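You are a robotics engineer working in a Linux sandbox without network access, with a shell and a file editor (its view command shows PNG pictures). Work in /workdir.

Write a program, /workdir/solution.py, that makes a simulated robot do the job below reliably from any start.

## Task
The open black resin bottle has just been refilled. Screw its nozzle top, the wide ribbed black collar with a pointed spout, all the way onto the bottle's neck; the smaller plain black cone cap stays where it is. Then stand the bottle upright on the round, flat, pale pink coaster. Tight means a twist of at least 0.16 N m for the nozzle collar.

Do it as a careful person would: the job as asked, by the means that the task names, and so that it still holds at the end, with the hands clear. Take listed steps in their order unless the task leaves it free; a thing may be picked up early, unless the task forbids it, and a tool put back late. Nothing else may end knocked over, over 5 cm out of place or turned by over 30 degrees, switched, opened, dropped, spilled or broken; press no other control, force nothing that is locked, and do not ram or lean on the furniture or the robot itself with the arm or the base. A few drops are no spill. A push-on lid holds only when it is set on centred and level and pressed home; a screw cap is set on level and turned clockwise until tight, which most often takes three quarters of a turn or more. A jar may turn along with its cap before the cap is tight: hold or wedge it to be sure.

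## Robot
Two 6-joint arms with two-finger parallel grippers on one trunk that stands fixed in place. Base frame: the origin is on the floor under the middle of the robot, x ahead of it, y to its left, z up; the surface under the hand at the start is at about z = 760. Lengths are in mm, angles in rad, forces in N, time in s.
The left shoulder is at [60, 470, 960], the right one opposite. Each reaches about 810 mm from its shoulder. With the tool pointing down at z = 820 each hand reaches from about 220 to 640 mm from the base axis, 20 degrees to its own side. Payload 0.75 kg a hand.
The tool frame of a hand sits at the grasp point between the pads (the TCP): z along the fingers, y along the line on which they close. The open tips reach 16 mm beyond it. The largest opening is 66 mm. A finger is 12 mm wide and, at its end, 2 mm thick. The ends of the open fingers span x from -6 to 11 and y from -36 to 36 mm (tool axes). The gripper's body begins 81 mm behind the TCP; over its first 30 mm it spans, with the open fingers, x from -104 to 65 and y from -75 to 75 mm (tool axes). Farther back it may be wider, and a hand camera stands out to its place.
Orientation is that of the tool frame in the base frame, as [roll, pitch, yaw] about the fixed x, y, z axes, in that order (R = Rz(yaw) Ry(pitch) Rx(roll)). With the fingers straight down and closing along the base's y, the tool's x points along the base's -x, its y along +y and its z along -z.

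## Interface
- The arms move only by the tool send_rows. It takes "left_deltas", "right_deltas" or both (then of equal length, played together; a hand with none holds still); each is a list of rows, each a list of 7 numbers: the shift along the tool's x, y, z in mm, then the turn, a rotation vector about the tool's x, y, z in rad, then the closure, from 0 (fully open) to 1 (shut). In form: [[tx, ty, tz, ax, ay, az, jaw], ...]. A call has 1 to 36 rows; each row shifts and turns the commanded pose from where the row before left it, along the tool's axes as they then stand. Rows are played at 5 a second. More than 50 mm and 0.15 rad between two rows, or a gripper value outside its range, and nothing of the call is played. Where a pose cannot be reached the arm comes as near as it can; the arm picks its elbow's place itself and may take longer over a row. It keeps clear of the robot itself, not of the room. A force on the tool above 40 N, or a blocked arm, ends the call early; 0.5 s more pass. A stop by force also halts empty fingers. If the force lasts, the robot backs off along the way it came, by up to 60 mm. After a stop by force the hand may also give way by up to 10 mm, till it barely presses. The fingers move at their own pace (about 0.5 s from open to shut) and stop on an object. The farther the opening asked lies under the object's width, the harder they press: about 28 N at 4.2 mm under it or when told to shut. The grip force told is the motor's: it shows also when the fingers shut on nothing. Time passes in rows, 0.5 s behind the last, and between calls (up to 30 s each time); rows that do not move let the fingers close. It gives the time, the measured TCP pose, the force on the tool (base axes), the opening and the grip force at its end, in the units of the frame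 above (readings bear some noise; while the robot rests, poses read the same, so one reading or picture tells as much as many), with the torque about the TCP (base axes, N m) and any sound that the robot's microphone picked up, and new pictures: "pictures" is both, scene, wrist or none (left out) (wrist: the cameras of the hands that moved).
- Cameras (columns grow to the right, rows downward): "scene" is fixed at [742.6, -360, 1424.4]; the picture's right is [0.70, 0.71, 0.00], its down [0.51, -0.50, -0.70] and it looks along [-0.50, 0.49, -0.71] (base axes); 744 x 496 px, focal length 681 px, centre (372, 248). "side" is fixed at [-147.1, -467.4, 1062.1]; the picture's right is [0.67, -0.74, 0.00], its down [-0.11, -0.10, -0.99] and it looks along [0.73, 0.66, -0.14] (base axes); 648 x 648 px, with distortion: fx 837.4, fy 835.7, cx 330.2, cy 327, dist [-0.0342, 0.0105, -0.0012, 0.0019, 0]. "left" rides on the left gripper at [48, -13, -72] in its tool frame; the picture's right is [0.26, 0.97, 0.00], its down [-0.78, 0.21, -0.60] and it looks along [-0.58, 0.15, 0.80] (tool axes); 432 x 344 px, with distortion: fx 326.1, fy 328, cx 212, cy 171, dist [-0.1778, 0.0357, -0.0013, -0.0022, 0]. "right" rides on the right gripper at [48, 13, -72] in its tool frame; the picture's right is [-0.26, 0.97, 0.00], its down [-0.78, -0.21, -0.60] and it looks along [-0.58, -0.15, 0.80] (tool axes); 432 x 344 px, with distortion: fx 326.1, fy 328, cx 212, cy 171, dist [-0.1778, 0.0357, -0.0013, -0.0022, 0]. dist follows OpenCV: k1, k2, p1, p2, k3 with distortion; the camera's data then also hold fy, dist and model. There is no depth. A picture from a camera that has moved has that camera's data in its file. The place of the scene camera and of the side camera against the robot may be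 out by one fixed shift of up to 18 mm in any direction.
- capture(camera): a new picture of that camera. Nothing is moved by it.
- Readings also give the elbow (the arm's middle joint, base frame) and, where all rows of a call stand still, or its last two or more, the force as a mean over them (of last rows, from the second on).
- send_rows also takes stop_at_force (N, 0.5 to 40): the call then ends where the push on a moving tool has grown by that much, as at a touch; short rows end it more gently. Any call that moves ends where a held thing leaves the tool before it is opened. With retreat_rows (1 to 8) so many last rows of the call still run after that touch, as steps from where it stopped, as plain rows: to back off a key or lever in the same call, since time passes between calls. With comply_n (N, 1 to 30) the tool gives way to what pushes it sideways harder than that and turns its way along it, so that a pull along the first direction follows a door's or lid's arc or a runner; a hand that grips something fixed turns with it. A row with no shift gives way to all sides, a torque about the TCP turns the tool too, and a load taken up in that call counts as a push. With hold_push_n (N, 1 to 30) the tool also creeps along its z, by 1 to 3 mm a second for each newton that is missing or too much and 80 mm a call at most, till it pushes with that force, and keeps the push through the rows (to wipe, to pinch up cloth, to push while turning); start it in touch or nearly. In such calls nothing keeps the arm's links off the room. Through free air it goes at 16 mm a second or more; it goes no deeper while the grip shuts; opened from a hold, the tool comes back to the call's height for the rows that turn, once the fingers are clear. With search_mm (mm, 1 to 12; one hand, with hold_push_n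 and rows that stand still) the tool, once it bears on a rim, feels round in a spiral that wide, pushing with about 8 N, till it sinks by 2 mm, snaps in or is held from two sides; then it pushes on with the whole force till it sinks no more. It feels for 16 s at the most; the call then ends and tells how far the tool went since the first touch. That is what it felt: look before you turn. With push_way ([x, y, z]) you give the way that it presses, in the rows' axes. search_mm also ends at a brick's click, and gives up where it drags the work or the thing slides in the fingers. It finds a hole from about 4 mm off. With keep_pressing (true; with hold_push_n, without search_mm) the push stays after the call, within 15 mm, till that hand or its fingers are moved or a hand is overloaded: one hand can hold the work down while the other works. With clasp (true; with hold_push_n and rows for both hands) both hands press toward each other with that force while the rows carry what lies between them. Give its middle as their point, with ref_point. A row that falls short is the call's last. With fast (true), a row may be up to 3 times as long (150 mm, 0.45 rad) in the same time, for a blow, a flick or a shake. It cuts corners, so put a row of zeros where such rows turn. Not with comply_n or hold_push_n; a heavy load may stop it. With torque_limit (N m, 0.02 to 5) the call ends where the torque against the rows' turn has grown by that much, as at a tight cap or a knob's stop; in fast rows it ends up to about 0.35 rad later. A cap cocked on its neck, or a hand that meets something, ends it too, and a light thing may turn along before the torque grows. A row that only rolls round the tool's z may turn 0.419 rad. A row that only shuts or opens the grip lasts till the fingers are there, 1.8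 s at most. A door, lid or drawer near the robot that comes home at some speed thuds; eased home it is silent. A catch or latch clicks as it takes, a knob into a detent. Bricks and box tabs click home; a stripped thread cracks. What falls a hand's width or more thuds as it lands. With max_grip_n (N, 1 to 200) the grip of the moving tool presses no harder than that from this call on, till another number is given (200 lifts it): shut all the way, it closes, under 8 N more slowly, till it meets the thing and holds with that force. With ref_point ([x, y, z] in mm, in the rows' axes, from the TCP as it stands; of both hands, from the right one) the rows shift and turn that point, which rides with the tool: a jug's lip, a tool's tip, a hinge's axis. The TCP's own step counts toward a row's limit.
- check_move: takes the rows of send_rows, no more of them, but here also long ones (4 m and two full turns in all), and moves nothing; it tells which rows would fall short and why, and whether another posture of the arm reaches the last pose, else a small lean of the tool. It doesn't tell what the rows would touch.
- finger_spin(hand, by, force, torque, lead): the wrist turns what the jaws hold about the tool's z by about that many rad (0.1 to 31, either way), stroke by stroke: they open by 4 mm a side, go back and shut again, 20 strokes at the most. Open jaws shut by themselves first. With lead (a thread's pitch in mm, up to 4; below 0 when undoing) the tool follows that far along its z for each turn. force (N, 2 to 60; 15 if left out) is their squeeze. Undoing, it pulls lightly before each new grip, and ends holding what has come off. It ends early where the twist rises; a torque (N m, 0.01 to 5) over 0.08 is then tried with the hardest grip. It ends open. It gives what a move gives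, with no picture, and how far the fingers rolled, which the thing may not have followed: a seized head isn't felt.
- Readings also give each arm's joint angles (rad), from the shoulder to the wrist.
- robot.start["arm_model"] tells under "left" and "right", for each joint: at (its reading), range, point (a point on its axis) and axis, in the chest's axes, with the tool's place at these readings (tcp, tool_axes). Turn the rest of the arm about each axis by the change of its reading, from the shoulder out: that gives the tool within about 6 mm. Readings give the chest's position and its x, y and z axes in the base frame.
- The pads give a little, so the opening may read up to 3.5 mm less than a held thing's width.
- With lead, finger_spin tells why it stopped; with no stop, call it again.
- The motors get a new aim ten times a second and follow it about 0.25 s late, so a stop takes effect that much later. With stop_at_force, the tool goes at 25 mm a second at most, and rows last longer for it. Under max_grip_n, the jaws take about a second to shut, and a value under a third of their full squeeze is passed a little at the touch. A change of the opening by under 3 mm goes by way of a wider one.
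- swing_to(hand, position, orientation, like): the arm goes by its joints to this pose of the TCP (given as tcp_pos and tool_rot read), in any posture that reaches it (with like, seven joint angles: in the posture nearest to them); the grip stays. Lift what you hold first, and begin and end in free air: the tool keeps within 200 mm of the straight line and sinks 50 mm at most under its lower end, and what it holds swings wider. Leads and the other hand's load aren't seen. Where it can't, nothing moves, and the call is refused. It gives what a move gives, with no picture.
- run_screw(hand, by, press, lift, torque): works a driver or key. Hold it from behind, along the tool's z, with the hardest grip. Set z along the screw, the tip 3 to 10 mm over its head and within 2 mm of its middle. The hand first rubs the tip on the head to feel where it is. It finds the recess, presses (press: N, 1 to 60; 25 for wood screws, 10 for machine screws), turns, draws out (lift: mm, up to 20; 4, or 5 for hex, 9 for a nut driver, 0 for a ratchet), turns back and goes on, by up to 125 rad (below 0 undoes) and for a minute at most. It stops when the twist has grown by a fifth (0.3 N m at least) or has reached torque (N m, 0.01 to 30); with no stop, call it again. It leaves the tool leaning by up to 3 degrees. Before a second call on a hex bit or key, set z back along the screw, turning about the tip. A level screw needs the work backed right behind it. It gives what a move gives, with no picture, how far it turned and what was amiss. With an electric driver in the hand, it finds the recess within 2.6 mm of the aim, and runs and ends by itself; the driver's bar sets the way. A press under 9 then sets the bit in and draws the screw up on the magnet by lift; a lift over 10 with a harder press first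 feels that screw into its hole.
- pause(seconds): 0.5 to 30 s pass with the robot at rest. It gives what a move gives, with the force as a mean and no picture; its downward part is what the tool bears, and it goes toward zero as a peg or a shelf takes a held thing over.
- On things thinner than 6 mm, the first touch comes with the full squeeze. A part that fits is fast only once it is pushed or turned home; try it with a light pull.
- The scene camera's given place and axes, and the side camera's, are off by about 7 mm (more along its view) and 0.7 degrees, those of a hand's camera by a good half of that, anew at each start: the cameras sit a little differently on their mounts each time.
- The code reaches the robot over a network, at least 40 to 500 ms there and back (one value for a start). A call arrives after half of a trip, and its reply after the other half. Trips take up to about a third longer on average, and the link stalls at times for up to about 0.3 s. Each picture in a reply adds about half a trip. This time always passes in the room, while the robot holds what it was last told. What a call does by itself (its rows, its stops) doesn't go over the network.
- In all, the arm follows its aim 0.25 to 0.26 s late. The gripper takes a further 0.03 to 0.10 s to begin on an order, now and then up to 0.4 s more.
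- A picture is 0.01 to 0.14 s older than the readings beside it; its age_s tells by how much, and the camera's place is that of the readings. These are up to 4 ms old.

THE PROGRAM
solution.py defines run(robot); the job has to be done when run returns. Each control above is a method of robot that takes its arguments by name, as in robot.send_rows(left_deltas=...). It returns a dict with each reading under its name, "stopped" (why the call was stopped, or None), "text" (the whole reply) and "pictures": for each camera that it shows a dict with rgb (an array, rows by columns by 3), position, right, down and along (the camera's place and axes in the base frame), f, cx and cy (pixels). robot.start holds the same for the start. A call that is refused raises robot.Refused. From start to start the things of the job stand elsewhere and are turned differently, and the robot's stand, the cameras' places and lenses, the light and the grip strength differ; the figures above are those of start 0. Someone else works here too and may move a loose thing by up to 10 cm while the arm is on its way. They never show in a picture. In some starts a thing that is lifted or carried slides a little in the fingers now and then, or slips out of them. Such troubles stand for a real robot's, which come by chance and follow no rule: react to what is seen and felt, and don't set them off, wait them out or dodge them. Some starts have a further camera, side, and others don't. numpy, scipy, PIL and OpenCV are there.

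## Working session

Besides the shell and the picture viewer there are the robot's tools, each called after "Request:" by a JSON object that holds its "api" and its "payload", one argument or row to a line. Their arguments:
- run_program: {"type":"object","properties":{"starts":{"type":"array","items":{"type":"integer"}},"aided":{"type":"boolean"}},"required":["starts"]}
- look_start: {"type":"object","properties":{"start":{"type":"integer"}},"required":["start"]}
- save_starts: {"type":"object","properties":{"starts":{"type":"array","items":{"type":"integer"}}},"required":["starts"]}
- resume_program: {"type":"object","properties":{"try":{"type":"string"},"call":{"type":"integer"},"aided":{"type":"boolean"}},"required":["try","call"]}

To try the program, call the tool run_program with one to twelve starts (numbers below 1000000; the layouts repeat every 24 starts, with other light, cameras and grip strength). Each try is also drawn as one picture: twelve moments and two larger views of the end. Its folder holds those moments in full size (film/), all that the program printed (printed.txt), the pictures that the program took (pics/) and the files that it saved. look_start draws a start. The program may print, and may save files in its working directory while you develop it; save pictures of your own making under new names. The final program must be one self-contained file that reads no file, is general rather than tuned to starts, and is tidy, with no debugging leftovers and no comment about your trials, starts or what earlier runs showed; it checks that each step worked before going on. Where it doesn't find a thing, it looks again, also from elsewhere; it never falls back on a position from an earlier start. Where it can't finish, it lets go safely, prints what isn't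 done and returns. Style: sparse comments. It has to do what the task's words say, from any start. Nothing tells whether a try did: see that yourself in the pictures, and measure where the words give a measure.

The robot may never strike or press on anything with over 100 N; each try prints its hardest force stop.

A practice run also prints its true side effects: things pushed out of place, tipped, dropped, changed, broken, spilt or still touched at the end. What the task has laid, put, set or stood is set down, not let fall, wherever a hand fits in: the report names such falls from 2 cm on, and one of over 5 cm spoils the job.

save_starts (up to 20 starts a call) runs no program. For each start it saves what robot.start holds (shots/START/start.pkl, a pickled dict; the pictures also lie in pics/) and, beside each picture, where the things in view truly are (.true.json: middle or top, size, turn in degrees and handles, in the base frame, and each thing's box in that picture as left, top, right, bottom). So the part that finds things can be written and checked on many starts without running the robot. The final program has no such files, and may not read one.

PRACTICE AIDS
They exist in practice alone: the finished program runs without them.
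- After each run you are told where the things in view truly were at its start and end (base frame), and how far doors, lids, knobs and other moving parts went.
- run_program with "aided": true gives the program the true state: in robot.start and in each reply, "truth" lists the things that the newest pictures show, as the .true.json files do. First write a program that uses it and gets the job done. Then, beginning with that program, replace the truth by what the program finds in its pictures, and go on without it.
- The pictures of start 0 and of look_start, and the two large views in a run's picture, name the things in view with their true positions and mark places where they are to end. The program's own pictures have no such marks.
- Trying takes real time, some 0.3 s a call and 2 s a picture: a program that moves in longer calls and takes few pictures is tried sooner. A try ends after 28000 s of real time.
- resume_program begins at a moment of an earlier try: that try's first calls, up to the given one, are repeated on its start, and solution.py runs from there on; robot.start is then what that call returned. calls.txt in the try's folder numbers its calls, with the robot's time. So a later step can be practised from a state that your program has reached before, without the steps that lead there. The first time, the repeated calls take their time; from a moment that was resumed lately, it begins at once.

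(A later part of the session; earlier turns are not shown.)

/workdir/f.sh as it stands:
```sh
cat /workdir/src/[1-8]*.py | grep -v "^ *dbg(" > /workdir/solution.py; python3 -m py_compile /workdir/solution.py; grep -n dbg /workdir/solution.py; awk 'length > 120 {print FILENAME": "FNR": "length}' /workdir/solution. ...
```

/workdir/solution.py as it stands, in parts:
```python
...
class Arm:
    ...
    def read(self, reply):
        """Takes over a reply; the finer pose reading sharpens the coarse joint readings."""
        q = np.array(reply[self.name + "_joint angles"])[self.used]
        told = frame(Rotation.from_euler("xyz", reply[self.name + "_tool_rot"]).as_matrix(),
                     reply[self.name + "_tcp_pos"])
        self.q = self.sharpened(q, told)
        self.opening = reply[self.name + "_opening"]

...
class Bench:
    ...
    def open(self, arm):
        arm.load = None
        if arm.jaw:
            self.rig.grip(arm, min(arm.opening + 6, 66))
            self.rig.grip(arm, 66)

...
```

Request:
{"api": "run_program", "payload": {
  "starts": [96,107,114,115,117,119]
}}

```text
start 96: the program ran to its end; ended at 293 s after 168 calls; force stops 0; side effects: none; picture: runs/025_start96/film.png
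truly, at the start (base frame, mm): resin bottle middle [427.0, -85.0, 811.0], turned 18.0 degrees; resin coaster middle [500.0, 193.0, 763.0], turned -74.0 degrees; nozzle collar middle [500.0, -170.0, 794.0], turned -90.0 degrees; agate palette middle [579.0, 81.0, 763.0], turned -90.0 degrees; flower earring middle [577.0, 18.0, 769.0], turned -90.0 degrees; round silicone mould middle [572.0, 0.0, 765.0], turned -90.0 degrees; flower earring middle [574.0, -18.0, 769.0], turned -90.0 degrees; pointed cap middle [670.0, -165.0, 784.0], turned -90.0 degrees; tweezers middle [670.0, 222.0, 764.0], turned 7.0 degrees; tweezer leaf middle [661.0, 226.0, 764.0], turned to -0.0 degrees (shut 0.0, open 5.0)
truly, at the end (base frame, mm): resin bottle middle [500.0, 192.0, 817.0], turned 41.0 degrees; resin coaster middle [500.0, 193.0, 763.0], turned -74.0 degrees; nozzle collar middle [500.0, 192.0, 888.0], turned -24.0 degrees; torch button middle [622.0, -385.0, 773.0], slid to -0.0 (shut 0.0, open 2.0); pressed sprig middle [638.0, 406.0, 763.0], turned -84.0 degrees; agate palette middle [579.0, 81.0, 763.0], turned -90.0 degrees; flower dish middle [655.0, 295.0, 767.0], turned -90.0 degrees; pink flower case lid middle [649.0, 405.0, 775.0], turned to -0.0 degrees (shut 0.0, open 125.0)
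truly, parts that move: tweezer leaf turns from 0 (shut) to 5 (open) degrees: -0 at the start, -0 to -0 on the way, -0 at the end; torch button slides from 0 (shut) to 2 (open) mm: -0 at the start, -0 to -0 on the way, -0 at the end; pink flower case lid turns from 0 (shut) to 125 (open) degrees: -0 at the start, -0 to -0 on the way, -0 at the end; white flower case lid turns from 0 (shut) to 125 (open) degrees: -0 at the start, -0 to -0 on the way, -0 at the end
#60 seat [-0.42 -0.24 -0.28]
#91 TIGHT after 1.51 turns [0.23 0.29 0.53]
#106 off centre 290.23335672657606
#168 off centre 0.2483598730074631
The nozzle top is tight and the bottle stands on the coaster.
calls 168 real 486 cpu 74

start 107: the program ran to its end; ended at 377 s after 203 calls; force stops 0; side effects: none; picture: runs/025_start107/film.png
truly, at the start (base frame, mm): resin bottle middle [475.0, -221.0, 811.0], turned -52.0 degrees; resin coaster middle [374.0, -160.0, 763.0], turned 148.0 degrees; nozzle collar middle [304.0, -403.0, 794.0], turned -135.0 degrees; pointed cap middle [428.0, -520.0, 784.0], turned -135.0 degrees; flower earring middle [489.0, -372.0, 769.0], turned -135.0 degrees; finished ring middle [359.0, -581.0, 765.0], turned -115.0 degrees; round silicone mould middle [500.0, -359.0, 765.0], turned -135.0 degrees; trinket dish middle [347.0, -594.0, 767.0], turned -135.0 degrees; flower earring middle [516.0, -349.0, 769.0], turned -135.0 degrees; finished ring middle [334.0, -606.0, 765.0], turned -55.0 degrees; torch button middle [238.0, -641.0, 773.0], slid to -0.0 (shut 0.0, open 2.0); mixing cup middle [449.0, -640.0, 780.0], turned -135.0 degrees; agate palette middle [562.0, -306.0, 763.0], turned -135.0 degrees; curing torch middle [272.0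, -675.0, 773.0], turned -45.0 degrees; mixing cup middle [431.0, -700.0, 780.0], turned -135.0 degrees
truly, at the end (base frame, mm): resin bottle middle [372.0, -160.0, 817.0], turned -39.0 degrees; resin coaster middle [374.0, -160.0, 763.0], turned 148.0 degrees; nozzle collar middle [372.0, -160.0, 888.0], turned -15.0 degrees; flower earring middle [489.0, -372.0, 769.0], turned -135.0 degrees; round silicone mould middle [500.0, -359.0, 765.0], turned -135.0 degrees; flower earring middle [516.0, -349.0, 769.0], turned -135.0 degrees; pointed cap middle [428.0, -520.0, 784.0], turned -135.0 degrees; agate palette middle [562.0, -306.0, 763.0], turned -135.0 degrees; finished ring middle [359.0, -581.0, 765.0], turned -115.0 degrees; trinket dish middle [347.0, -594.0, 767.0], turned -135.0 degrees; finished ring middle [334.0, -606.0, 765.0], turned -55.0 degrees; torch button middle [238.0, -641.0, 773.0], slid to -0.0 (shut 0.0, open 2.0); mixing cup middle [449.0, -640.0, 780.0], turned -135.0 degrees
truly, parts that move: torch button slides from 0 (shut) to 2 (open) mm: -0 at the start, -0 to -0 on the way, -0 at the end; tweezer leaf turns from 0 (shut) to 5 (open) degrees: -0 at the start, -0 to -0 on the way, -0 at the end; pink flower case lid turns from 0 (shut) to 125 (open) degrees: -0 at the start, -0 to -0 on the way, -0 at the end; white flower case lid turns from 0 (shut) to 125 (open) degrees: -0 at the start, -0 to -0 on the way, -0 at the end
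#107 seat [-0.76  0.31 -0.77]
#138 TIGHT after 1.53 turns [0.3  0.32 0.33]
#153 off centre 91.42281118595817
#203 off centre 2.1824187092385383
The nozzle top is tight and the bottle stands on the coaster.
calls 203 real 646 cpu 97

start 114: the program ran to its end; ended at 377 s after 214 calls; force stops 0; side effects: none; picture: runs/025_start114/film.png
truly, at the start (base frame, mm): resin bottle middle [382.0, -126.0, 811.0], turned 167.0 degrees; resin coaster middle [401.0, 182.0, 763.0], turned 125.0 degrees; flower earring middle [562.0, 68.0, 769.0], turned -90.0 degrees; round silicone mould middle [557.0, 50.0, 765.0], turned -90.0 degrees; flower earring middle [559.0, 32.0, 769.0], turned -90.0 degrees; agate palette middle [564.0, 131.0, 763.0], turned -90.0 degrees; nozzle collar middle [450.0, -120.0, 794.0], turned -90.0 degrees; tweezers middle [620.0, 272.0, 764.0], turned 7.0 degrees; tweezer leaf middle [611.0, 276.0, 764.0], turned to -0.0 degrees (shut 0.0, open 5.0); pointed cap middle [620.0, -115.0, 784.0], turned -90.0 degrees; flower dish middle [605.0, 345.0, 767.0], turned -90.0 degrees; torch button middle [572.0, -335.0, 773.0], slid to -0.0 (shut 0.0, open 2.0)
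truly, at the end (base frame, mm): resin bottle middle [399.0, 181.0, 817.0], turned -173.0 degrees; resin coaster middle [401.0, 182.0, 763.0], turned 125.0 degrees; nozzle collar middle [399.0, 181.0, 888.0], turned -76.0 degrees; torch button middle [572.0, -335.0, 773.0], slid to -0.0 (shut 0.0, open 2.0); flower dish middle [605.0, 345.0, 767.0], turned -90.0 degrees; tweezer leaf middle [611.0, 276.0, 764.0], turned to -0.0 degrees (shut 0.0, open 5.0); tweezers middle [620.0, 272.0, 764.0], turned 7.0 degrees; agate palette middle [564.0, 131.0, 763.0], turned -90.0 degrees; curing torch middle [620.0, -335.0, 773.0], turned 0.0 degrees; finished ring middle [614.0, -242.0, 765.0], turned -10.0 degrees; trinket dish middle [615.0, -225.0, 767.0], turned -90.0 degrees; pink flower case lid middle [599.0, 455.0, 775.0], turned to -0.0 degrees (shut 0.0, open 125.0); finished ring middle [615.0, -207.0, 765.0], turned -70.0 degrees; pink flower case middle [600.0, 455.0, 767.0], turned -90.0 degrees; flower earring middle [562.0, 68.0, 769.0], turned -90.0 degrees; round silicone mould middle [557.0, 50.0, 765.0], turned -90.0 degrees
truly, parts that move: tweezer leaf turns from 0 (shut) to 5 (open) degrees: -0 at the start, -0 to -0 on the way, -0 at the end; torch button slides from 0 (shut) to 2 (open) mm: -0 at the start, -0 to -0 on the way, -0 at the end; pink flower case lid turns from 0 (shut) to 125 (open) degrees: -0 at the start, -0 to -0 on the way, -0 at the end; white flower case lid turns from 0 (shut) to 125 (open) degrees: -0 at the start, -0 to -0 on the way, -0 at the end
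#102 seat [-0.06 -0.25  1.39]
#135 TIGHT after 1.52 turns [0.28 0.52 0.46]
#150 off centre 312.77930939975977
#214 off centre 3.1593702445136334
The nozzle top is tight and the bottle stands on the coaster.
calls 214 real 682 cpu 112

start 115: the program ran to its end; ended at 324 s after 188 calls; force stops 0; side effects: none; picture: runs/025_start115/film.png
truly, at the start (base frame, mm): resin bottle middle [404.0, -171.0, 811.0], turned 141.0 degrees; resin coaster middle [419.0, 165.0, 763.0], turned -37.0 degrees; nozzle collar middle [500.0, -170.0, 794.0], turned -90.0 degrees; agate palette middle [599.0, 81.0, 763.0], turned -90.0 degrees; flower earring middle [597.0, 18.0, 769.0], turned -90.0 degrees; round silicone mould middle [592.0, 0.0, 765.0], turned -90.0 degrees; flower earring middle [594.0, -18.0, 769.0], turned -90.0 degrees; tweezers middle [670.0, 222.0, 764.0], turned 7.0 degrees; tweezer leaf middle [661.0, 226.0, 764.0], turned to -0.0 degrees (shut 0.0, open 5.0); flower dish middle [655.0, 295.0, 767.0], turned -90.0 degrees
truly, at the end (base frame, mm): resin bottle middle [419.0, 168.0, 817.0], turned 153.0 degrees; resin coaster middle [419.0, 165.0, 763.0], turned -37.0 degrees; nozzle collar middle [419.0, 168.0, 888.0], turned -77.0 degrees; torch button middle [622.0, -385.0, 773.0], slid to -0.0 (shut 0.0, open 2.0); pressed sprig middle [638.0, 406.0, 763.0], turned -84.0 degrees; flower dish middle [655.0, 295.0, 767.0], turned -90.0 degrees; pink flower case lid middle [649.0, 405.0, 775.0], turned to -0.0 degrees (shut 0.0, open 125.0); finished ring middle [664.0, -292.0, 765.0], turned -10.0 degrees; pink flower case middle [650.0, 405.0, 767.0], turned -90.0 degrees; trinket dish middle [665.0, -275.0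, 767.0], turned -90.0 degrees
truly, parts that move: tweezer leaf turns from 0 (shut) to 5 (open) degrees: -0 at the start, -0 to -0 on the way, -0 at the end; torch button slides from 0 (shut) to 2 (open) mm: -0 at the start, -0 to -0 on the way, -0 at the end; pink flower case lid turns from 0 (shut) to 125 (open) degrees: -0 at the start, -0 to -0 on the way, -0 at the end; white flower case lid turns from 0 (shut) to 125 (open) degrees: -0 at the start, -0 to -0 on the way, -0 at the end
#63 seat [ 0.76 -0.04  0.42]
#96 TIGHT after 1.51 turns [0.24 0.3  0.29]
#111 off centre 339.2544150703355
#188 off centre 3.3634215462307187
The nozzle top is tight and the bottle stands on the coaster.
calls 188 real 544 cpu 75

start 117: the program ran to its end; ended at 353 s after 206 calls; force stops 0; side effects: none; picture: runs/025_start117/film.png
truly, at the start (base frame, mm): resin bottle middle [441.0, -105.0, 811.0], turned -54.0 degrees; resin coaster middle [381.0, 119.0, 763.0], turned -163.0 degrees; nozzle collar middle [450.0, -170.0, 794.0], turned -90.0 degrees; tweezers middle [620.0, 222.0, 764.0], turned 7.0 degrees; tweezer leaf middle [611.0, 226.0, 764.0], turned to -0.0 degrees (shut 0.0, open 5.0); agate palette middle [657.0, 81.0, 763.0], turned -90.0 degrees; flower earring middle [655.0, 18.0, 769.0], turned -90.0 degrees; round silicone mould middle [650.0, 0.0, 765.0], turned -90.0 degrees; flower earring middle [652.0, -18.0, 769.0], turned -90.0 degrees; dried floret middle [592.0, 286.0, 764.0], turned -90.0 degrees; dried floret middle [604.0, 279.0, 764.0], turned -90.0 degrees; dried floret middle [591.0, 300.0, 764.0], turned -90.0 degrees; dried floret middle [604.0, 293.0, 764.0], turned -90.0 degrees; flower dish middle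 [605.0, 295.0, 767.0], turned -90.0 degrees; dried floret middle [620.0, 285.0, 764.0], turned -90.0 degrees; dried floret middle [606.0, 311.0, 764.0], turned -90.0 degrees
truly, at the end (base frame, mm): resin bottle middle [380.0, 120.0, 817.0], turned -43.0 degrees; resin coaster middle [381.0, 119.0, 763.0], turned -163.0 degrees; nozzle collar middle [380.0, 120.0, 888.0], turned -71.0 degrees; torch button middle [572.0, -385.0, 773.0], slid to -0.0 (shut 0.0, open 2.0); dried floret middle [591.0, 300.0, 764.0], turned -90.0 degrees; dried floret middle [592.0, 286.0, 764.0], turned -90.0 degrees; dried floret middle [604.0, 293.0, 764.0], turned -90.0 degrees; dried floret middle [604.0, 279.0, 764.0], turned -90.0 degrees; flower dish middle [605.0, 295.0, 767.0], turned -90.0 degrees; pressed sprig middle [588.0, 406.0, 763.0], turned -84.0 degrees; dried floret middle [606.0, 311.0, 764.0], turned -90.0 degrees; pink flower case lid middle [599.0, 405.0, 775.0], turned to -0.0 degrees (shut 0.0, open 125.0); finished ring middle [614.0, -292.0, 765.0], turned -10.0 degrees; trinket dish middle [615.0, -275.0, 767.0], turned -90.0 degrees; finished ring middle [615.0, -257.0, 765.0], turned -70.0 degrees; pink flower case middle [600.0, 405.0, 767.0], turned -90.0 degrees
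truly, parts that move: tweezer leaf turns from 0 (shut) to 5 (open) degrees: -0 at the start, -0 to -0 on the way, -0 at the end; torch button slides from 0 (shut) to 2 (open) mm: -0 at the start, -0 to -0 on the way, -0 at the end; pink flower case lid turns from 0 (shut) to 125 (open) degrees: -0 at the start, -0 to -0 on the way, -0 at the end
#103 seat [ 0.88 -0.27  1.51]
#135 TIGHT after 1.50 turns [0.3  0.28 0.28]
#150 off centre 230.93340141899688
#206 off centre 2.7865342345972035
The nozzle top is tight and the bottle stands on the coaster.
calls 206 real 618 cpu 91

start 119: the program ran to its end; ended at 394 s after 204 calls; force stops 0; side effects: none; picture: runs/025_start119/film.png
truly, at the start (base frame, mm): resin bottle middle [497.0, -34.0, 811.0], turned 71.0 degrees; resin coaster middle [358.0, 160.0, 763.0], turned 177.0 degrees; nozzle collar middle [450.0, -120.0, 794.0], turned -90.0 degrees; pointed cap middle [620.0, -115.0, 784.0], turned -90.0 degrees; finished ring middle [615.0, -207.0, 765.0], turned -70.0 degrees; trinket dish middle [615.0, -225.0, 767.0], turned -90.0 degrees; tweezers middle [620.0, 272.0, 764.0], turned 7.0 degrees; finished ring middle [615.0, -242.0, 765.0], turned -10.0 degrees; tweezer leaf middle [611.0, 276.0, 764.0], turned to -0.0 degrees (shut 0.0, open 5.0); flower earring middle [652.0, 117.0, 769.0], turned -90.0 degrees; round silicone mould middle [650.0, 135.0, 765.0], turned -90.0 degrees; flower earring middle [655.0, 153.0, 769.0], turned -90.0 degrees; agate palette middle [657.0, 217.0, 763.0], turned -90.0 degrees; flower dish middle [605.0, 345.0, 767.0], turned -90.0 degrees
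truly, at the end (base frame, mm): resin bottle middle [358.0, 161.0, 817.0], turned 70.0 degrees; resin coaster middle [358.0, 160.0, 763.0], turned 177.0 degrees; nozzle collar middle [358.0, 161.0, 888.0], turned 64.0 degrees; torch button middle [572.0, -335.0, 773.0], slid to -0.0 (shut 0.0, open 2.0); flower dish middle [605.0, 345.0, 767.0], turned -90.0 degrees; tweezer leaf middle [611.0, 276.0, 764.0], turned to -0.0 degrees (shut 0.0, open 5.0); tweezers middle [620.0, 272.0, 764.0], turned 7.0 degrees; curing torch middle [620.0, -335.0, 773.0], turned 0.0 degrees; finished ring middle [615.0, -242.0, 765.0], turned -10.0 degrees; trinket dish middle [615.0, -225.0, 767.0], turned -90.0 degrees; pink flower case lid middle [599.0, 455.0, 775.0], turned to -0.0 degrees (shut 0.0, open 125.0); finished ring middle [615.0, -207.0, 765.0], turned -70.0 degrees; pink flower case middle [600.0, 455.0, 767.0], turned -90.0 degrees; pointed cap middle [620.0, -115.0, 784.0], turned -90.0 degrees; agate palette middle [657.0, 217.0, 763.0], turned -90.0 degrees
truly, parts that move: tweezer leaf turns from 0 (shut) to 5 (open) degrees: -0 at the start, -0 to -0 on the way, -0 at the end; pink flower case lid turns from 0 (shut) to 125 (open) degrees: -0 at the start, -0 to -0 on the way, -0 at the end; torch button slides from 0 (shut) to 2 (open) mm: -0 at the start, -0 to -0 on the way, -0 at the end; heat gun switch slides from 0 (shut) to 10 (open) mm: -0 at the start, -0 to -0 on the way, -0 at the end
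#108 seat [0.91 0.79 0.49]
#140 TIGHT after 1.52 turns [0.14 0.2  0.22 0.27 0.32]
#155 off centre 177.5375420838642
#204 off centre 1.4183160479979673
The nozzle top is tight and the bottle stands on the coaster.
calls 204 real 648 cpu 82
```

```bash
cd /workdir && grep -E "screw |TIGHT" runs/025_start119/debug.txt | cut -c1-170 | tail -14; grep -E "screw |TIGHT" runs/025_start115/debug.txt | cut -c1-170 | tail -12; grep -h -E "heard|REFUSED|TROUBLE" runs/025_*/debug.txt | cut -c1-200
```

```text
#122    screw 2.80 0.1 -0.14 26.9 [  0.64   0.88 110.37] [ 0.58  7.02  7.91 -3.   -7.66 -5.16]
#128    screw -2.68 0.0 -0.02 65.8 [  0.51   0.08 110.36] [-2.53 12.89 -1.46  0.28 -0.4   0.51]
#129    screw -2.64 0.03 -0.03 65.8 [  0.7   -0.12 110.19] [-2.78 13.79 -2.33  1.34  1.04 -3.01]
#130    screw -2.60 0.03 -0.01 65.8 [  0.91  -0.29 109.82] [-2.45 13.98 -1.5   1.53 -1.   -2.49]
#132    screw -2.55 0.05 0.02 27.6 [  0.32  -0.05 109.44] [-2.56 12.05  3.24 -1.34 -6.31 -2.19]
#133    screw -2.50 0.03 0.04 27.6 [  0.34  -0.09 109.43] [-2.69 12.19  2.94 -1.07 -5.8  -3.76]
#134    screw -2.45 0.06 0.01 27.6 [  0.39   0.05 109.44] [-2.18 11.82  3.47 -2.38 -5.89 -2.03]
#135    screw 1.32 -0.18 0.24 27.6 [  4.4   -0.41 107.14] [0. 0. 0. 0. 0. 0.]
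#136    screw 1.34 0.17 -0.07 27.6 [  4.74  -0.58 107.14] [  1.11  -0.14  -0.23  -0.96  -0.05 -31.97]
#137    screw 1.39 0.23 -0.04 27.6 [  5.38  -0.8  106.93] [  1.1   -0.31   0.7    2.58  -2.86 -29.69]
#138    screw 1.43 0.25 -0.16 27.6 [  6.31  -1.1  107.  ] [  3.31  -0.11  -0.08   1.59  -1.9  -39.38]
#139    screw 1.49 0.3 -0.23 27.6 [  6.22  -1.16 106.91] [  3.46   0.16  -1.35   0.98   0.66 -37.18]
#140    screw 1.53 0.35 -0.32 27.6 [  6.4   -1.18 106.93] [  3.48  -0.1   -1.4    0.15  -1.63 -43.05]
#140 TIGHT after 1.52 turns [0.14 0.2  0.22 0.27 0.32] [0.11, 0.07, 0.03, 0.0, 0.03, 0.03]
#76    screw 2.80 0.1 -0.04 27.6 [  0.6    0.24 109.49] [ -1.68   8.69   2.84   1.44  -2.82 -12.3 ]
#86    screw -2.63 -0.01 0.02 65.6 [  0.38   1.2  113.1 ] [-4.16  0.59  8.44  0.85 -7.65 -5.36]
#87    screw -2.60 0.04 0.04 65.6 [  0.38   0.99 112.79] [ -4.19   1.49   7.98   0.59  -8.85 -10.27]
#88    screw -2.55 0.01 0.04 65.6 [  0.39   1.01 112.59] [-4.19  2.03  7.73  0.64 -8.57 -5.09]
#90    screw -2.51 0.09 -0.01 27.7 [  1.13   0.8  112.01] [-3.39  3.22  8.86  3.23 -9.65 -9.53]
#91    screw -2.46 0.03 -0.09 27.7 [  1.26   0.81 112.  ] [ -3.05   3.04   9.1    3.07  -9.92 -12.19]
#92    screw -2.41 0.06 0.03 27.7 [  1.36   0.77 112.01] [ -3.01   3.33   8.53   3.35  -9.3  -13.27]
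#93    screw 1.49 -0.34 0.31 27.6 [ -0.07  -0.76 109.34] [0. 0. 0. 0. 0. 0.]
#94    screw 1.49 0.26 -0.12 27.6 [ -0.03  -0.69 109.42] [ -0.    -0.46   0.35   0.01  -0.19 -47.01]
#95    screw 1.54 0.33 -0.22 27.6 [ -0.06  -0.56 109.21] [ -0.12  -0.68   0.95   0.3   -0.59 -50.2 ]
#96    screw 1.59 0.32 -0.26 27.6 [ -0.08  -0.63 109.21] [ -0.21  -0.81   1.04   0.55  -0.78 -52.37]
#96 TIGHT after 1.51 turns [0.24 0.3  0.29] [0.05, 0.0, 0.05, -0.01, 0.04, 0.01]
```

View /workdir/runs/025_start107/film.png

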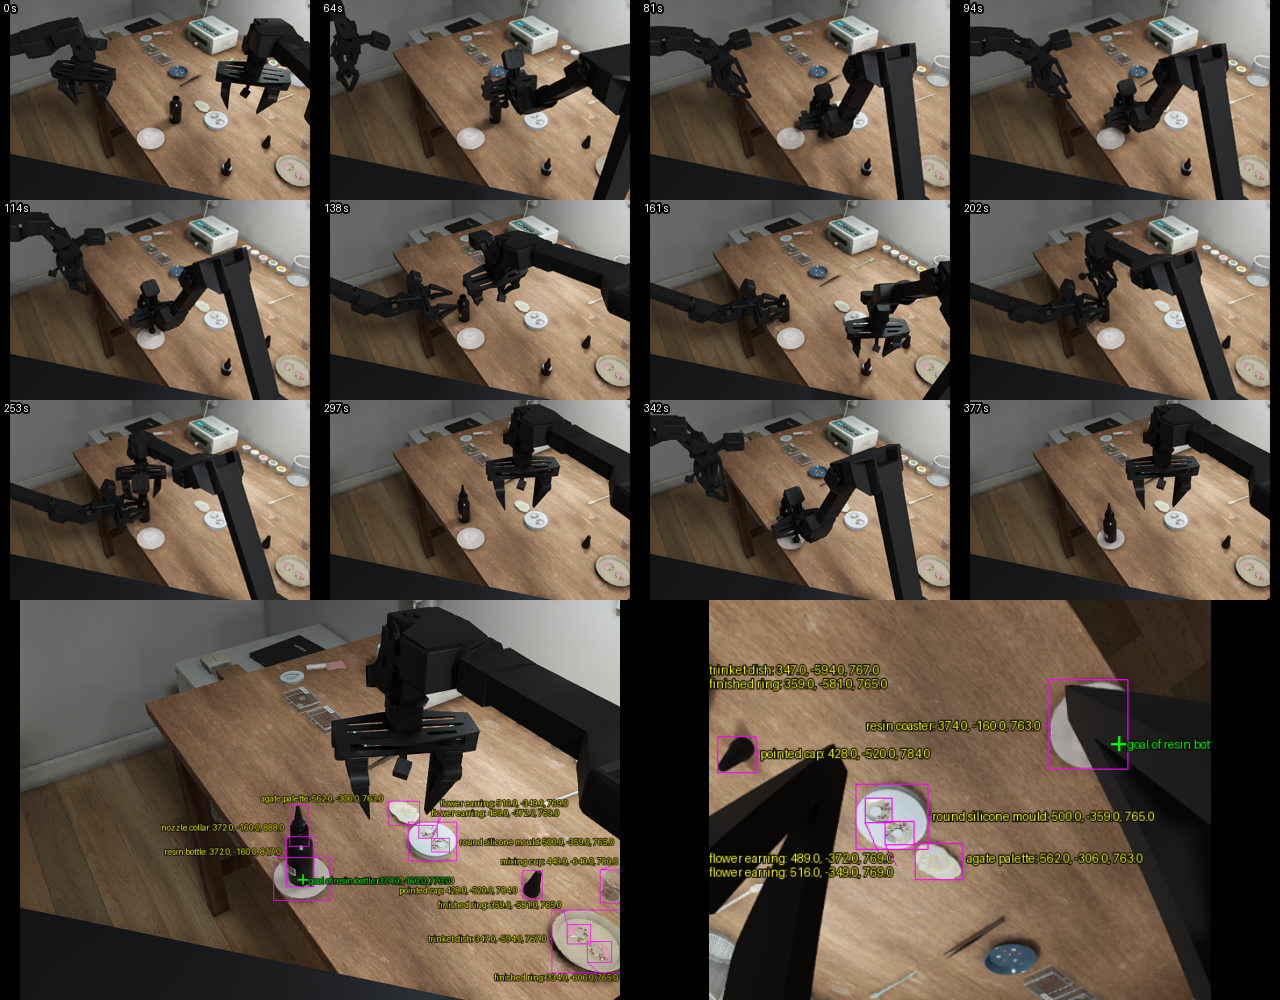

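```bash
cd /workdir && sh f.sh && cp solution.py dev/final_a.py && wc -l solution.py && grep -n -E "open\(|pickle|truth|print\(|#" solution.py | cut -c1-170; python3 - <<'E'
import ast,re
s=open('/workdir/solution.py').read(); t=ast.parse(s)
names=[n.name for n in ast.walk(t) if isinstance(n,(ast.FunctionDef,ast.ClassDef))]+re.findall(r'^\s*([A-Z_]+) =',s,re.M)
print([n for n in set(names) if len(re.findall(r'\b'+n+r'\b',s))<2])
E
```

```text
1315 solution.py
86:    # Expected spread of the errors: joint zeros, the arm's foot, the camera's mount.
88:    # How far each joint rests off its aim after turning forward, and how much more after turning back.
91:    # With a straighter elbow, joint friction reads as a force that stops the arm.
730:# The open hand as points in the tool frame: fingers, then rail, cameras and wrist.
737:# Tool places of the left hand with heading, pitch and roll; the right hand mirrors them.
1062:    def open(self, arm):
1070:        self.open(arm)
1174:                return bench.open(arm)
1226:            # Fingers that have slid round the collar can't give the full reserve over 0.16 N m.
1232:                # Stiff this early, the collar is cocked: back it off.
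1234:            self.bench.open(self.screwer)
1310:            print("The nozzle top is tight and the bottle stands on the coaster.")
1313:            print(f"Letting go, as {trouble}.")
1315:    print(f"Not done: {job.undone()}.")
['run']
```

Request:
{"api": "run_program", "payload": {
  "starts": [2401,4826,7251,9676,12101,14526]
}}

```text
start 2401: the program ran to its end; ended at 287 s after 157 calls; force stops 0; side effects: none; picture: runs/026_start2401/film.png
truly, at the start (base frame, mm): resin bottle middle [319.0, 20.0, 811.0], turned 71.0 degrees; resin coaster middle [360.0, 134.0, 763.0], turned -157.0 degrees; nozzle collar middle [450.0, -120.0, 794.0], turned -90.0 degrees; flower earring middle [547.0, 32.0, 769.0], turned -90.0 degrees; agate palette middle [552.0, 131.0, 763.0], turned -90.0 degrees; round silicone mould middle [545.0, 50.0, 765.0], turned -90.0 degrees; flower earring middle [550.0, 68.0, 769.0], turned -90.0 degrees; pointed cap middle [620.0, -115.0, 784.0], turned -90.0 degrees; finished ring middle [615.0, -207.0, 765.0], turned -70.0 degrees; trinket dish middle [615.0, -225.0, 767.0], turned -90.0 degrees; finished ring middle [614.0, -242.0, 765.0], turned -10.0 degrees; torch button middle [572.0, -335.0, 773.0], slid to -0.0 (shut 0.0, open 2.0); tweezers middle [620.0, 272.0, 764.0], turned 7.0 degrees; tweezer leaf middle [611.0, 276.0, 764.0], turned to -0.0 degrees (shut 0.0, open 5.0); curing torch middle [620.0, -335.0, 773.0], turned 0.0 degrees; flower dish middle [605.0, 345.0, 767.0], turned -90.0 degrees
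truly, at the end (base frame, mm): resin bottle middle [359.0, 134.0, 817.0], turned 75.0 degrees; resin coaster middle [360.0, 134.0, 763.0], turned -157.0 degrees; nozzle collar middle [359.0, 134.0, 888.0], turned 24.0 degrees; torch button middle [572.0, -335.0, 773.0], slid to -0.0 (shut 0.0, open 2.0); agate palette middle [552.0, 131.0, 763.0], turned -90.0 degrees; flower dish middle [605.0, 345.0, 767.0], turned -90.0 degrees; tweezer leaf middle [611.0, 276.0, 764.0], turned to -0.0 degrees (shut 0.0, open 5.0); tweezers middle [620.0, 272.0, 764.0], turned 7.0 degrees; curing torch middle [620.0, -335.0, 773.0], turned 0.0 degrees; finished ring middle [614.0, -242.0, 765.0], turned -10.0 degrees; trinket dish middle [615.0, -225.0, 767.0], turned -90.0 degrees; pressed sprig middle [588.0, 456.0, 763.0], turned -84.0 degrees; finished ring middle [615.0, -207.0, 765.0], turned -70.0 degrees; pink flower case lid middle [599.0, 455.0, 775.0], turned to -0.0 degrees (shut 0.0, open 125.0); pink flower case middle [600.0, 455.0, 767.0], turned -90.0 degrees; flower earring middle [550.0, 68.0, 769.0], turned -90.0 degrees
truly, parts that move: torch button slides from 0 (shut) to 2 (open) mm: -0 at the start, -0 to -0 on the way, -0 at the end; tweezer leaf turns from 0 (shut) to 5 (open) degrees: -0 at the start, -0 to -0 on the way, -0 at the end; pink flower case lid turns from 0 (shut) to 125 (open) degrees: -0 at the start, -0 to -0 on the way, -0 at the end
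The nozzle top is tight and the bottle stands on the coaster.

start 4826: the program ran to its end; ended at 264 s after 158 calls; force stops 0; side effects: none; picture: runs/026_start4826/film.png
truly, at the start (base frame, mm): resin bottle middle [357.0, 0.0, 811.0], turned 42.0 degrees; resin coaster middle [434.0, 131.0, 763.0], turned 141.0 degrees; nozzle collar middle [500.0, -170.0, 794.0], turned -90.0 degrees; agate palette middle [608.0, 81.0, 763.0], turned -90.0 degrees; flower earring middle [605.0, 18.0, 769.0], turned -90.0 degrees; round silicone mould middle [600.0, 0.0, 765.0], turned -90.0 degrees; flower earring middle [602.0, -18.0, 769.0], turned -90.0 degrees; tweezers middle [670.0, 222.0, 764.0], turned 7.0 degrees; tweezer leaf middle [661.0, 226.0, 764.0], turned to -0.0 degrees (shut 0.0, open 5.0); flower dish middle [655.0, 295.0, 767.0], turned -90.0 degrees
truly, at the end (base frame, mm): resin bottle middle [432.0, 130.0, 817.0], turned 53.0 degrees; resin coaster middle [434.0, 131.0, 763.0], turned 141.0 degrees; nozzle collar middle [432.0, 130.0, 888.0], turned 34.0 degrees; torch button middle [622.0, -385.0, 773.0], slid to -0.0 (shut 0.0, open 2.0); pressed sprig middle [638.0, 406.0, 763.0], turned -84.0 degrees; flower dish middle [655.0, 295.0, 767.0], turned -90.0 degrees; pink flower case lid middle [649.0, 405.0, 775.0], turned to -0.0 degrees (shut 0.0, open 125.0); finished ring middle [664.0, -292.0, 765.0], turned -10.0 degrees; pink flower case middle [650.0, 405.0, 767.0], turned -90.0 degrees; trinket dish middle [665.0, -275.0, 767.0], turned -90.0 degrees; finished ring middle [665.0, -257.0, 765.0], turned -70.0 degrees; tweezer leaf middle [661.0, 226.0, 764.0], turned to -0.0 degrees (shut 0.0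, open 5.0)
truly, parts that move: tweezer leaf turns from 0 (shut) to 5 (open) degrees: -0 at the start, -0 to -0 on the way, -0 at the end; torch button slides from 0 (shut) to 2 (open) mm: -0 at the start, -0 to -0 on the way, -0 at the end; pink flower case lid turns from 0 (shut) to 125 (open) degrees: -0 at the start, -0 to -0 on the way, -0 at the end; white flower case lid turns from 0 (shut) to 125 (open) degrees: -0 at the start, -0 to -0 on the way, -0 at the end
The nozzle top is tight and the bottle stands on the coaster.

start 7251: the program ran to its end; ended at 272 s after 161 calls; force stops 0; side effects: none; picture: runs/026_start7251/film.png
truly, at the start (base frame, mm): resin bottle middle [389.0, -60.0, 811.0], turned 4.0 degrees; resin coaster middle [454.0, 124.0, 763.0], turned -103.0 degrees; nozzle collar middle [500.0, -270.0, 794.0], turned -90.0 degrees; flower earring middle [592.0, -118.0, 769.0], turned -90.0 degrees; pointed cap middle [670.0, -265.0, 784.0], turned -90.0 degrees; round silicone mould middle [590.0, -100.0, 765.0], turned -90.0 degrees; flower earring middle [595.0, -82.0, 769.0], turned -90.0 degrees; finished ring middle [665.0, -357.0, 765.0], turned -70.0 degrees; agate palette middle [597.0, -19.0, 763.0], turned -90.0 degrees; trinket dish middle [665.0, -375.0, 767.0], turned -90.0 degrees; finished ring middle [664.0, -392.0, 765.0], turned -10.0 degrees; torch button middle [622.0, -485.0, 773.0], slid to -0.0 (shut 0.0, open 2.0); tweezer leaf middle [661.0, 126.0, 764.0], turned to -0.0 degrees (shut 0.0, open 5.0); tweezers middle [670.0, 122.0, 764.0], turned 7.0 degrees; flower dish middle [655.0, 195.0, 767.0], turned -90.0 degrees; curing torch middle [670.0, -485.0, 773.0], turned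 0.0 degrees
truly, at the end (base frame, mm): resin bottle middle [451.0, 123.0, 817.0], turned 12.0 degrees; resin coaster middle [454.0, 124.0, 763.0], turned -103.0 degrees; nozzle collar middle [451.0, 123.0, 888.0], turned 37.0 degrees; pressed sprig middle [638.0, 306.0, 763.0], turned -84.0 degrees; pink flower case lid middle [649.0, 305.0, 775.0], turned to -0.0 degrees (shut 0.0, open 125.0); flower earring middle [592.0, -118.0, 769.0], turned -90.0 degrees; pressed sprig middle [633.0, 406.0, 763.0], turned -84.0 degrees; pink flower case middle [650.0, 305.0, 767.0], turned -90.0 degrees; white flower case lid middle [644.0, 405.0, 775.0], turned to -0.0 degrees (shut 0.0, open 125.0); round silicone mould middle [590.0, -100.0, 765.0], turned -90.0 degrees; pressed sprig middle [661.0, 304.0, 763.0], turned 96.0 degrees; white flower case middle [645.0, 405.0, 767.0], turned -90.0 degrees; pointed cap middle [670.0, -265.0, 784.0], turned -90.0 degrees; torch button middle [622.0, -485.0, 773.0], slid to -0.0 (shut 0.0, open 2.0); flower dish middle [655.0, 195.0, 767.0], turned -90.0 degrees; flower earring middle [595.0, -82.0, 769.0], turned -90.0 degrees
truly, parts that move: torch button slides from 0 (shut) to 2 (open) mm: -0 at the start, -0 to -0 on the way, -0 at the end; tweezer leaf turns from 0 (shut) to 5 (open) degrees: -0 at the start, -0 to -0 on the way, -0 at the end; pink flower case lid turns from 0 (shut) to 125 (open) degrees: -0 at the start, -0 to -0 on the way, -0 at the end; white flower case lid turns from 0 (shut) to 125 (open) degrees: -0 at the start, -0 to -0 on the way, -0 at the end
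The nozzle top is tight and the bottle stands on the coaster.

start 9676: the program ran to its end; ended at 324 s after 158 calls; force stops 0; side effects: none; picture: runs/026_start9676/film.png
truly, at the start (base frame, mm): resin bottle middle [360.0, -12.0, 811.0], turned 115.0 degrees; resin coaster middle [384.0, 203.0, 763.0], turned -111.0 degrees; nozzle collar middle [450.0, -170.0, 794.0], turned -90.0 degrees; pointed cap middle [620.0, -165.0, 784.0], turned -90.0 degrees; finished ring middle [615.0, -257.0, 765.0], turned -70.0 degrees; flower earring middle [560.0, -18.0, 769.0], turned -90.0 degrees; trinket dish middle [615.0, -275.0, 767.0], turned -90.0 degrees; finished ring middle [614.0, -292.0, 765.0], turned -10.0 degrees; torch button middle [572.0, -385.0, 773.0], slid to -0.0 (shut 0.0, open 2.0); round silicone mould middle [558.0, 0.0, 765.0], turned -90.0 degrees; flower earring middle [563.0, 18.0, 769.0], turned -90.0 degrees; curing torch middle [620.0, -385.0, 773.0], turned 0.0 degrees; agate palette middle [565.0, 81.0, 763.0], turned -90.0 degrees; mixing cup middle [720.0, -235.0, 780.0], turned -90.0 degrees
truly, at the end (base frame, mm): resin bottle middle [384.0, 202.0, 817.0], turned 131.0 degrees; resin coaster middle [384.0, 203.0, 763.0], turned -111.0 degrees; nozzle collar middle [384.0, 202.0, 888.0], turned 37.0 degrees; torch button middle [572.0, -385.0, 773.0], slid to -0.0 (shut 0.0, open 2.0); flower dish middle [605.0, 295.0, 767.0], turned -90.0 degrees; pressed sprig middle [588.0, 406.0, 763.0], turned -84.0 degrees; pink flower case lid middle [599.0, 405.0, 775.0], turned to -0.0 degrees (shut 0.0, open 125.0); finished ring middle [614.0, -292.0, 765.0], turned -10.0 degrees; trinket dish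 middle [615.0, -275.0, 767.0], turned -90.0 degrees; finished ring middle [615.0, -257.0, 765.0], turned -70.0 degrees; pink flower case middle [600.0, 405.0, 767.0], turned -90.0 degrees; tweezer leaf middle [611.0, 226.0, 764.0], turned to -0.0 degrees (shut 0.0, open 5.0); curing torch middle [620.0, -385.0, 773.0], turned 0.0 degrees; tweezers middle [620.0, 222.0, 764.0], turned 7.0 degrees; pressed sprig middle [611.0, 404.0, 763.0], turned 96.0 degrees; pointed cap middle [620.0, -165.0, 784.0], turned -90.0 degrees
truly, parts that move: torch button slides from 0 (shut) to 2 (open) mm: -0 at the start, -0 to -0 on the way, -0 at the end; pink flower case lid turns from 0 (shut) to 125 (open) degrees: -0 at the start, -0 to -0 on the way, -0 at the end; tweezer leaf turns from 0 (shut) to 5 (open) degrees: -0 at the start, -0 to -0 on the way, -0 at the end; white flower case lid turns from 0 (shut) to 125 (open) degrees: -0 at the start, -0 to -0 on the way, -0 at the end
The nozzle top is tight and the bottle stands on the coaster.

start 12101: the program ran to its end; ended at 481 s after 290 calls; force stops 0; side effects: none; picture: runs/026_start12101/film.png
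truly, at the start (base frame, mm): resin bottle middle [495.0, 65.0, 811.0], turned -63.0 degrees; resin coaster middle [405.0, 242.0, 763.0], turned 62.0 degrees; nozzle collar middle [450.0, -20.0, 794.0], turned -90.0 degrees; flower earring middle [563.0, 168.0, 769.0], turned -90.0 degrees; agate palette middle [565.0, 232.0, 763.0], turned -90.0 degrees; round silicone mould middle [558.0, 150.0, 765.0], turned -90.0 degrees; flower earring middle [560.0, 132.0, 769.0], turned -90.0 degrees; pointed cap middle [620.0, -15.0, 784.0], turned -90.0 degrees; finished ring middle [615.0, -107.0, 765.0], turned -70.0 degrees; trinket dish middle [615.0, -125.0, 767.0], turned -90.0 degrees; torch button middle [572.0, -235.0, 773.0], slid to -0.0 (shut 0.0, open 2.0); finished ring middle [615.0, -142.0, 765.0], turned -10.0 degrees; curing torch middle [620.0, -235.0, 773.0], turned 0.0 degrees; tweezers middle [620.0, 372.0, 764.0], turned 7.0 degrees; tweezer leaf middle [611.0, 376.0, 764.0], turned to -0.0 degrees (shut 0.0, open 5.0); mixing cup middle [720.0, -85.0, 780.0], turned -90.0 degrees
truly, at the end (base frame, mm): resin bottle middle [405.0, 242.0, 817.0], turned -58.0 degrees; resin coaster middle [405.0, 242.0, 763.0], turned 62.0 degrees; nozzle collar middle [405.0, 242.0, 888.0], turned 27.0 degrees; torch button middle [572.0, -235.0, 773.0], slid to -0.0 (shut 0.0, open 2.0); agate palette middle [565.0, 232.0, 763.0], turned -90.0 degrees; flower earring middle [563.0, 168.0, 769.0], turned -90.0 degrees; round silicone mould middle [558.0, 150.0, 765.0], turned -90.0 degrees; flower earring middle [560.0, 132.0, 769.0], turned -90.0 degrees; curing torch middle [620.0, -235.0, 773.0], turned 0.0 degrees; tweezers middle [620.0, 372.0, 764.0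], turned 7.0 degrees; tweezer leaf middle [611.0, 376.0, 764.0], turned to -0.0 degrees (shut 0.0, open 5.0); flower dish middle [605.0, 445.0, 767.0], turned -90.0 degrees; finished ring middle [615.0, -142.0, 765.0], turned -10.0 degrees; trinket dish middle [615.0, -125.0, 767.0], turned -90.0 degrees; finished ring middle [615.0, -107.0, 765.0], turned -70.0 degrees
truly, parts that move: torch button slides from 0 (shut) to 2 (open) mm: -0 at the start, -0 to -0 on the way, -0 at the end; tweezer leaf turns from 0 (shut) to 5 (open) degrees: -0 at the start, -0 to -0 on the way, -0 at the end; heat gun switch slides from 0 (shut) to 10 (open) mm: -0 at the start, -0 to -0 on the way, -0 at the end; pink flower case lid turns from 0 (shut) to 125 (open) degrees: -0 at the start, -0 to -0 on the way, -0 at the end
The nozzle top is tight and the bottle stands on the coaster.

start 14526: the program ran to its end; ended at 284 s after 161 calls; force stops 0; side effects: none; picture: runs/026_start14526/film.png
truly, at the start (base frame, mm): resin bottle middle [377.0, -29.0, 811.0], turned -104.0 degrees; resin coaster middle [396.0, 139.0, 763.0], turned 142.0 degrees; nozzle collar middle [500.0, -120.0, 794.0], turned -90.0 degrees; agate palette middle [618.0, 132.0, 763.0], turned -90.0 degrees; flower earring middle [616.0, 68.0, 769.0], turned -90.0 degrees; round silicone mould middle [611.0, 50.0, 765.0], turned -90.0 degrees; flower earring middle [613.0, 32.0, 769.0], turned -90.0 degrees; tweezers middle [670.0, 272.0, 764.0], turned 7.0 degrees; tweezer leaf middle [661.0, 276.0, 764.0], turned to -0.0 degrees (shut 0.0, open 5.0)
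truly, at the end (base frame, mm): resin bottle middle [394.0, 138.0, 817.0], turned -95.0 degrees; resin coaster middle [396.0, 139.0, 763.0], turned 142.0 degrees; nozzle collar middle [394.0, 138.0, 888.0], turned 9.0 degrees; torch button middle [622.0, -335.0, 773.0], slid to -0.0 (shut 0.0, open 2.0); agate palette middle [618.0, 132.0, 763.0], turned -90.0 degrees; flower dish middle [655.0, 345.0, 767.0], turned -90.0 degrees; tweezer leaf middle [661.0, 276.0, 764.0], turned to -0.0 degrees (shut 0.0, open 5.0); tweezers middle [670.0, 272.0, 764.0], turned 7.0 degrees; curing torch middle [670.0, -335.0, 773.0], turned 0.0 degrees; finished ring middle [665.0, -242.0, 765.0], turned -10.0 degrees
truly, parts that move: tweezer leaf turns from 0 (shut) to 5 (open) degrees: -0 at the start, -0 to -0 on the way, -0 at the end; torch button slides from 0 (shut) to 2 (open) mm: -0 at the start, -0 to -0 on the way, -0 at the end; pink flower case lid turns from 0 (shut) to 125 (open) degrees: -0 at the start, -0 to -0 on the way, -0 at the end
The nozzle top is tight and the bottle stands on the coaster.
```

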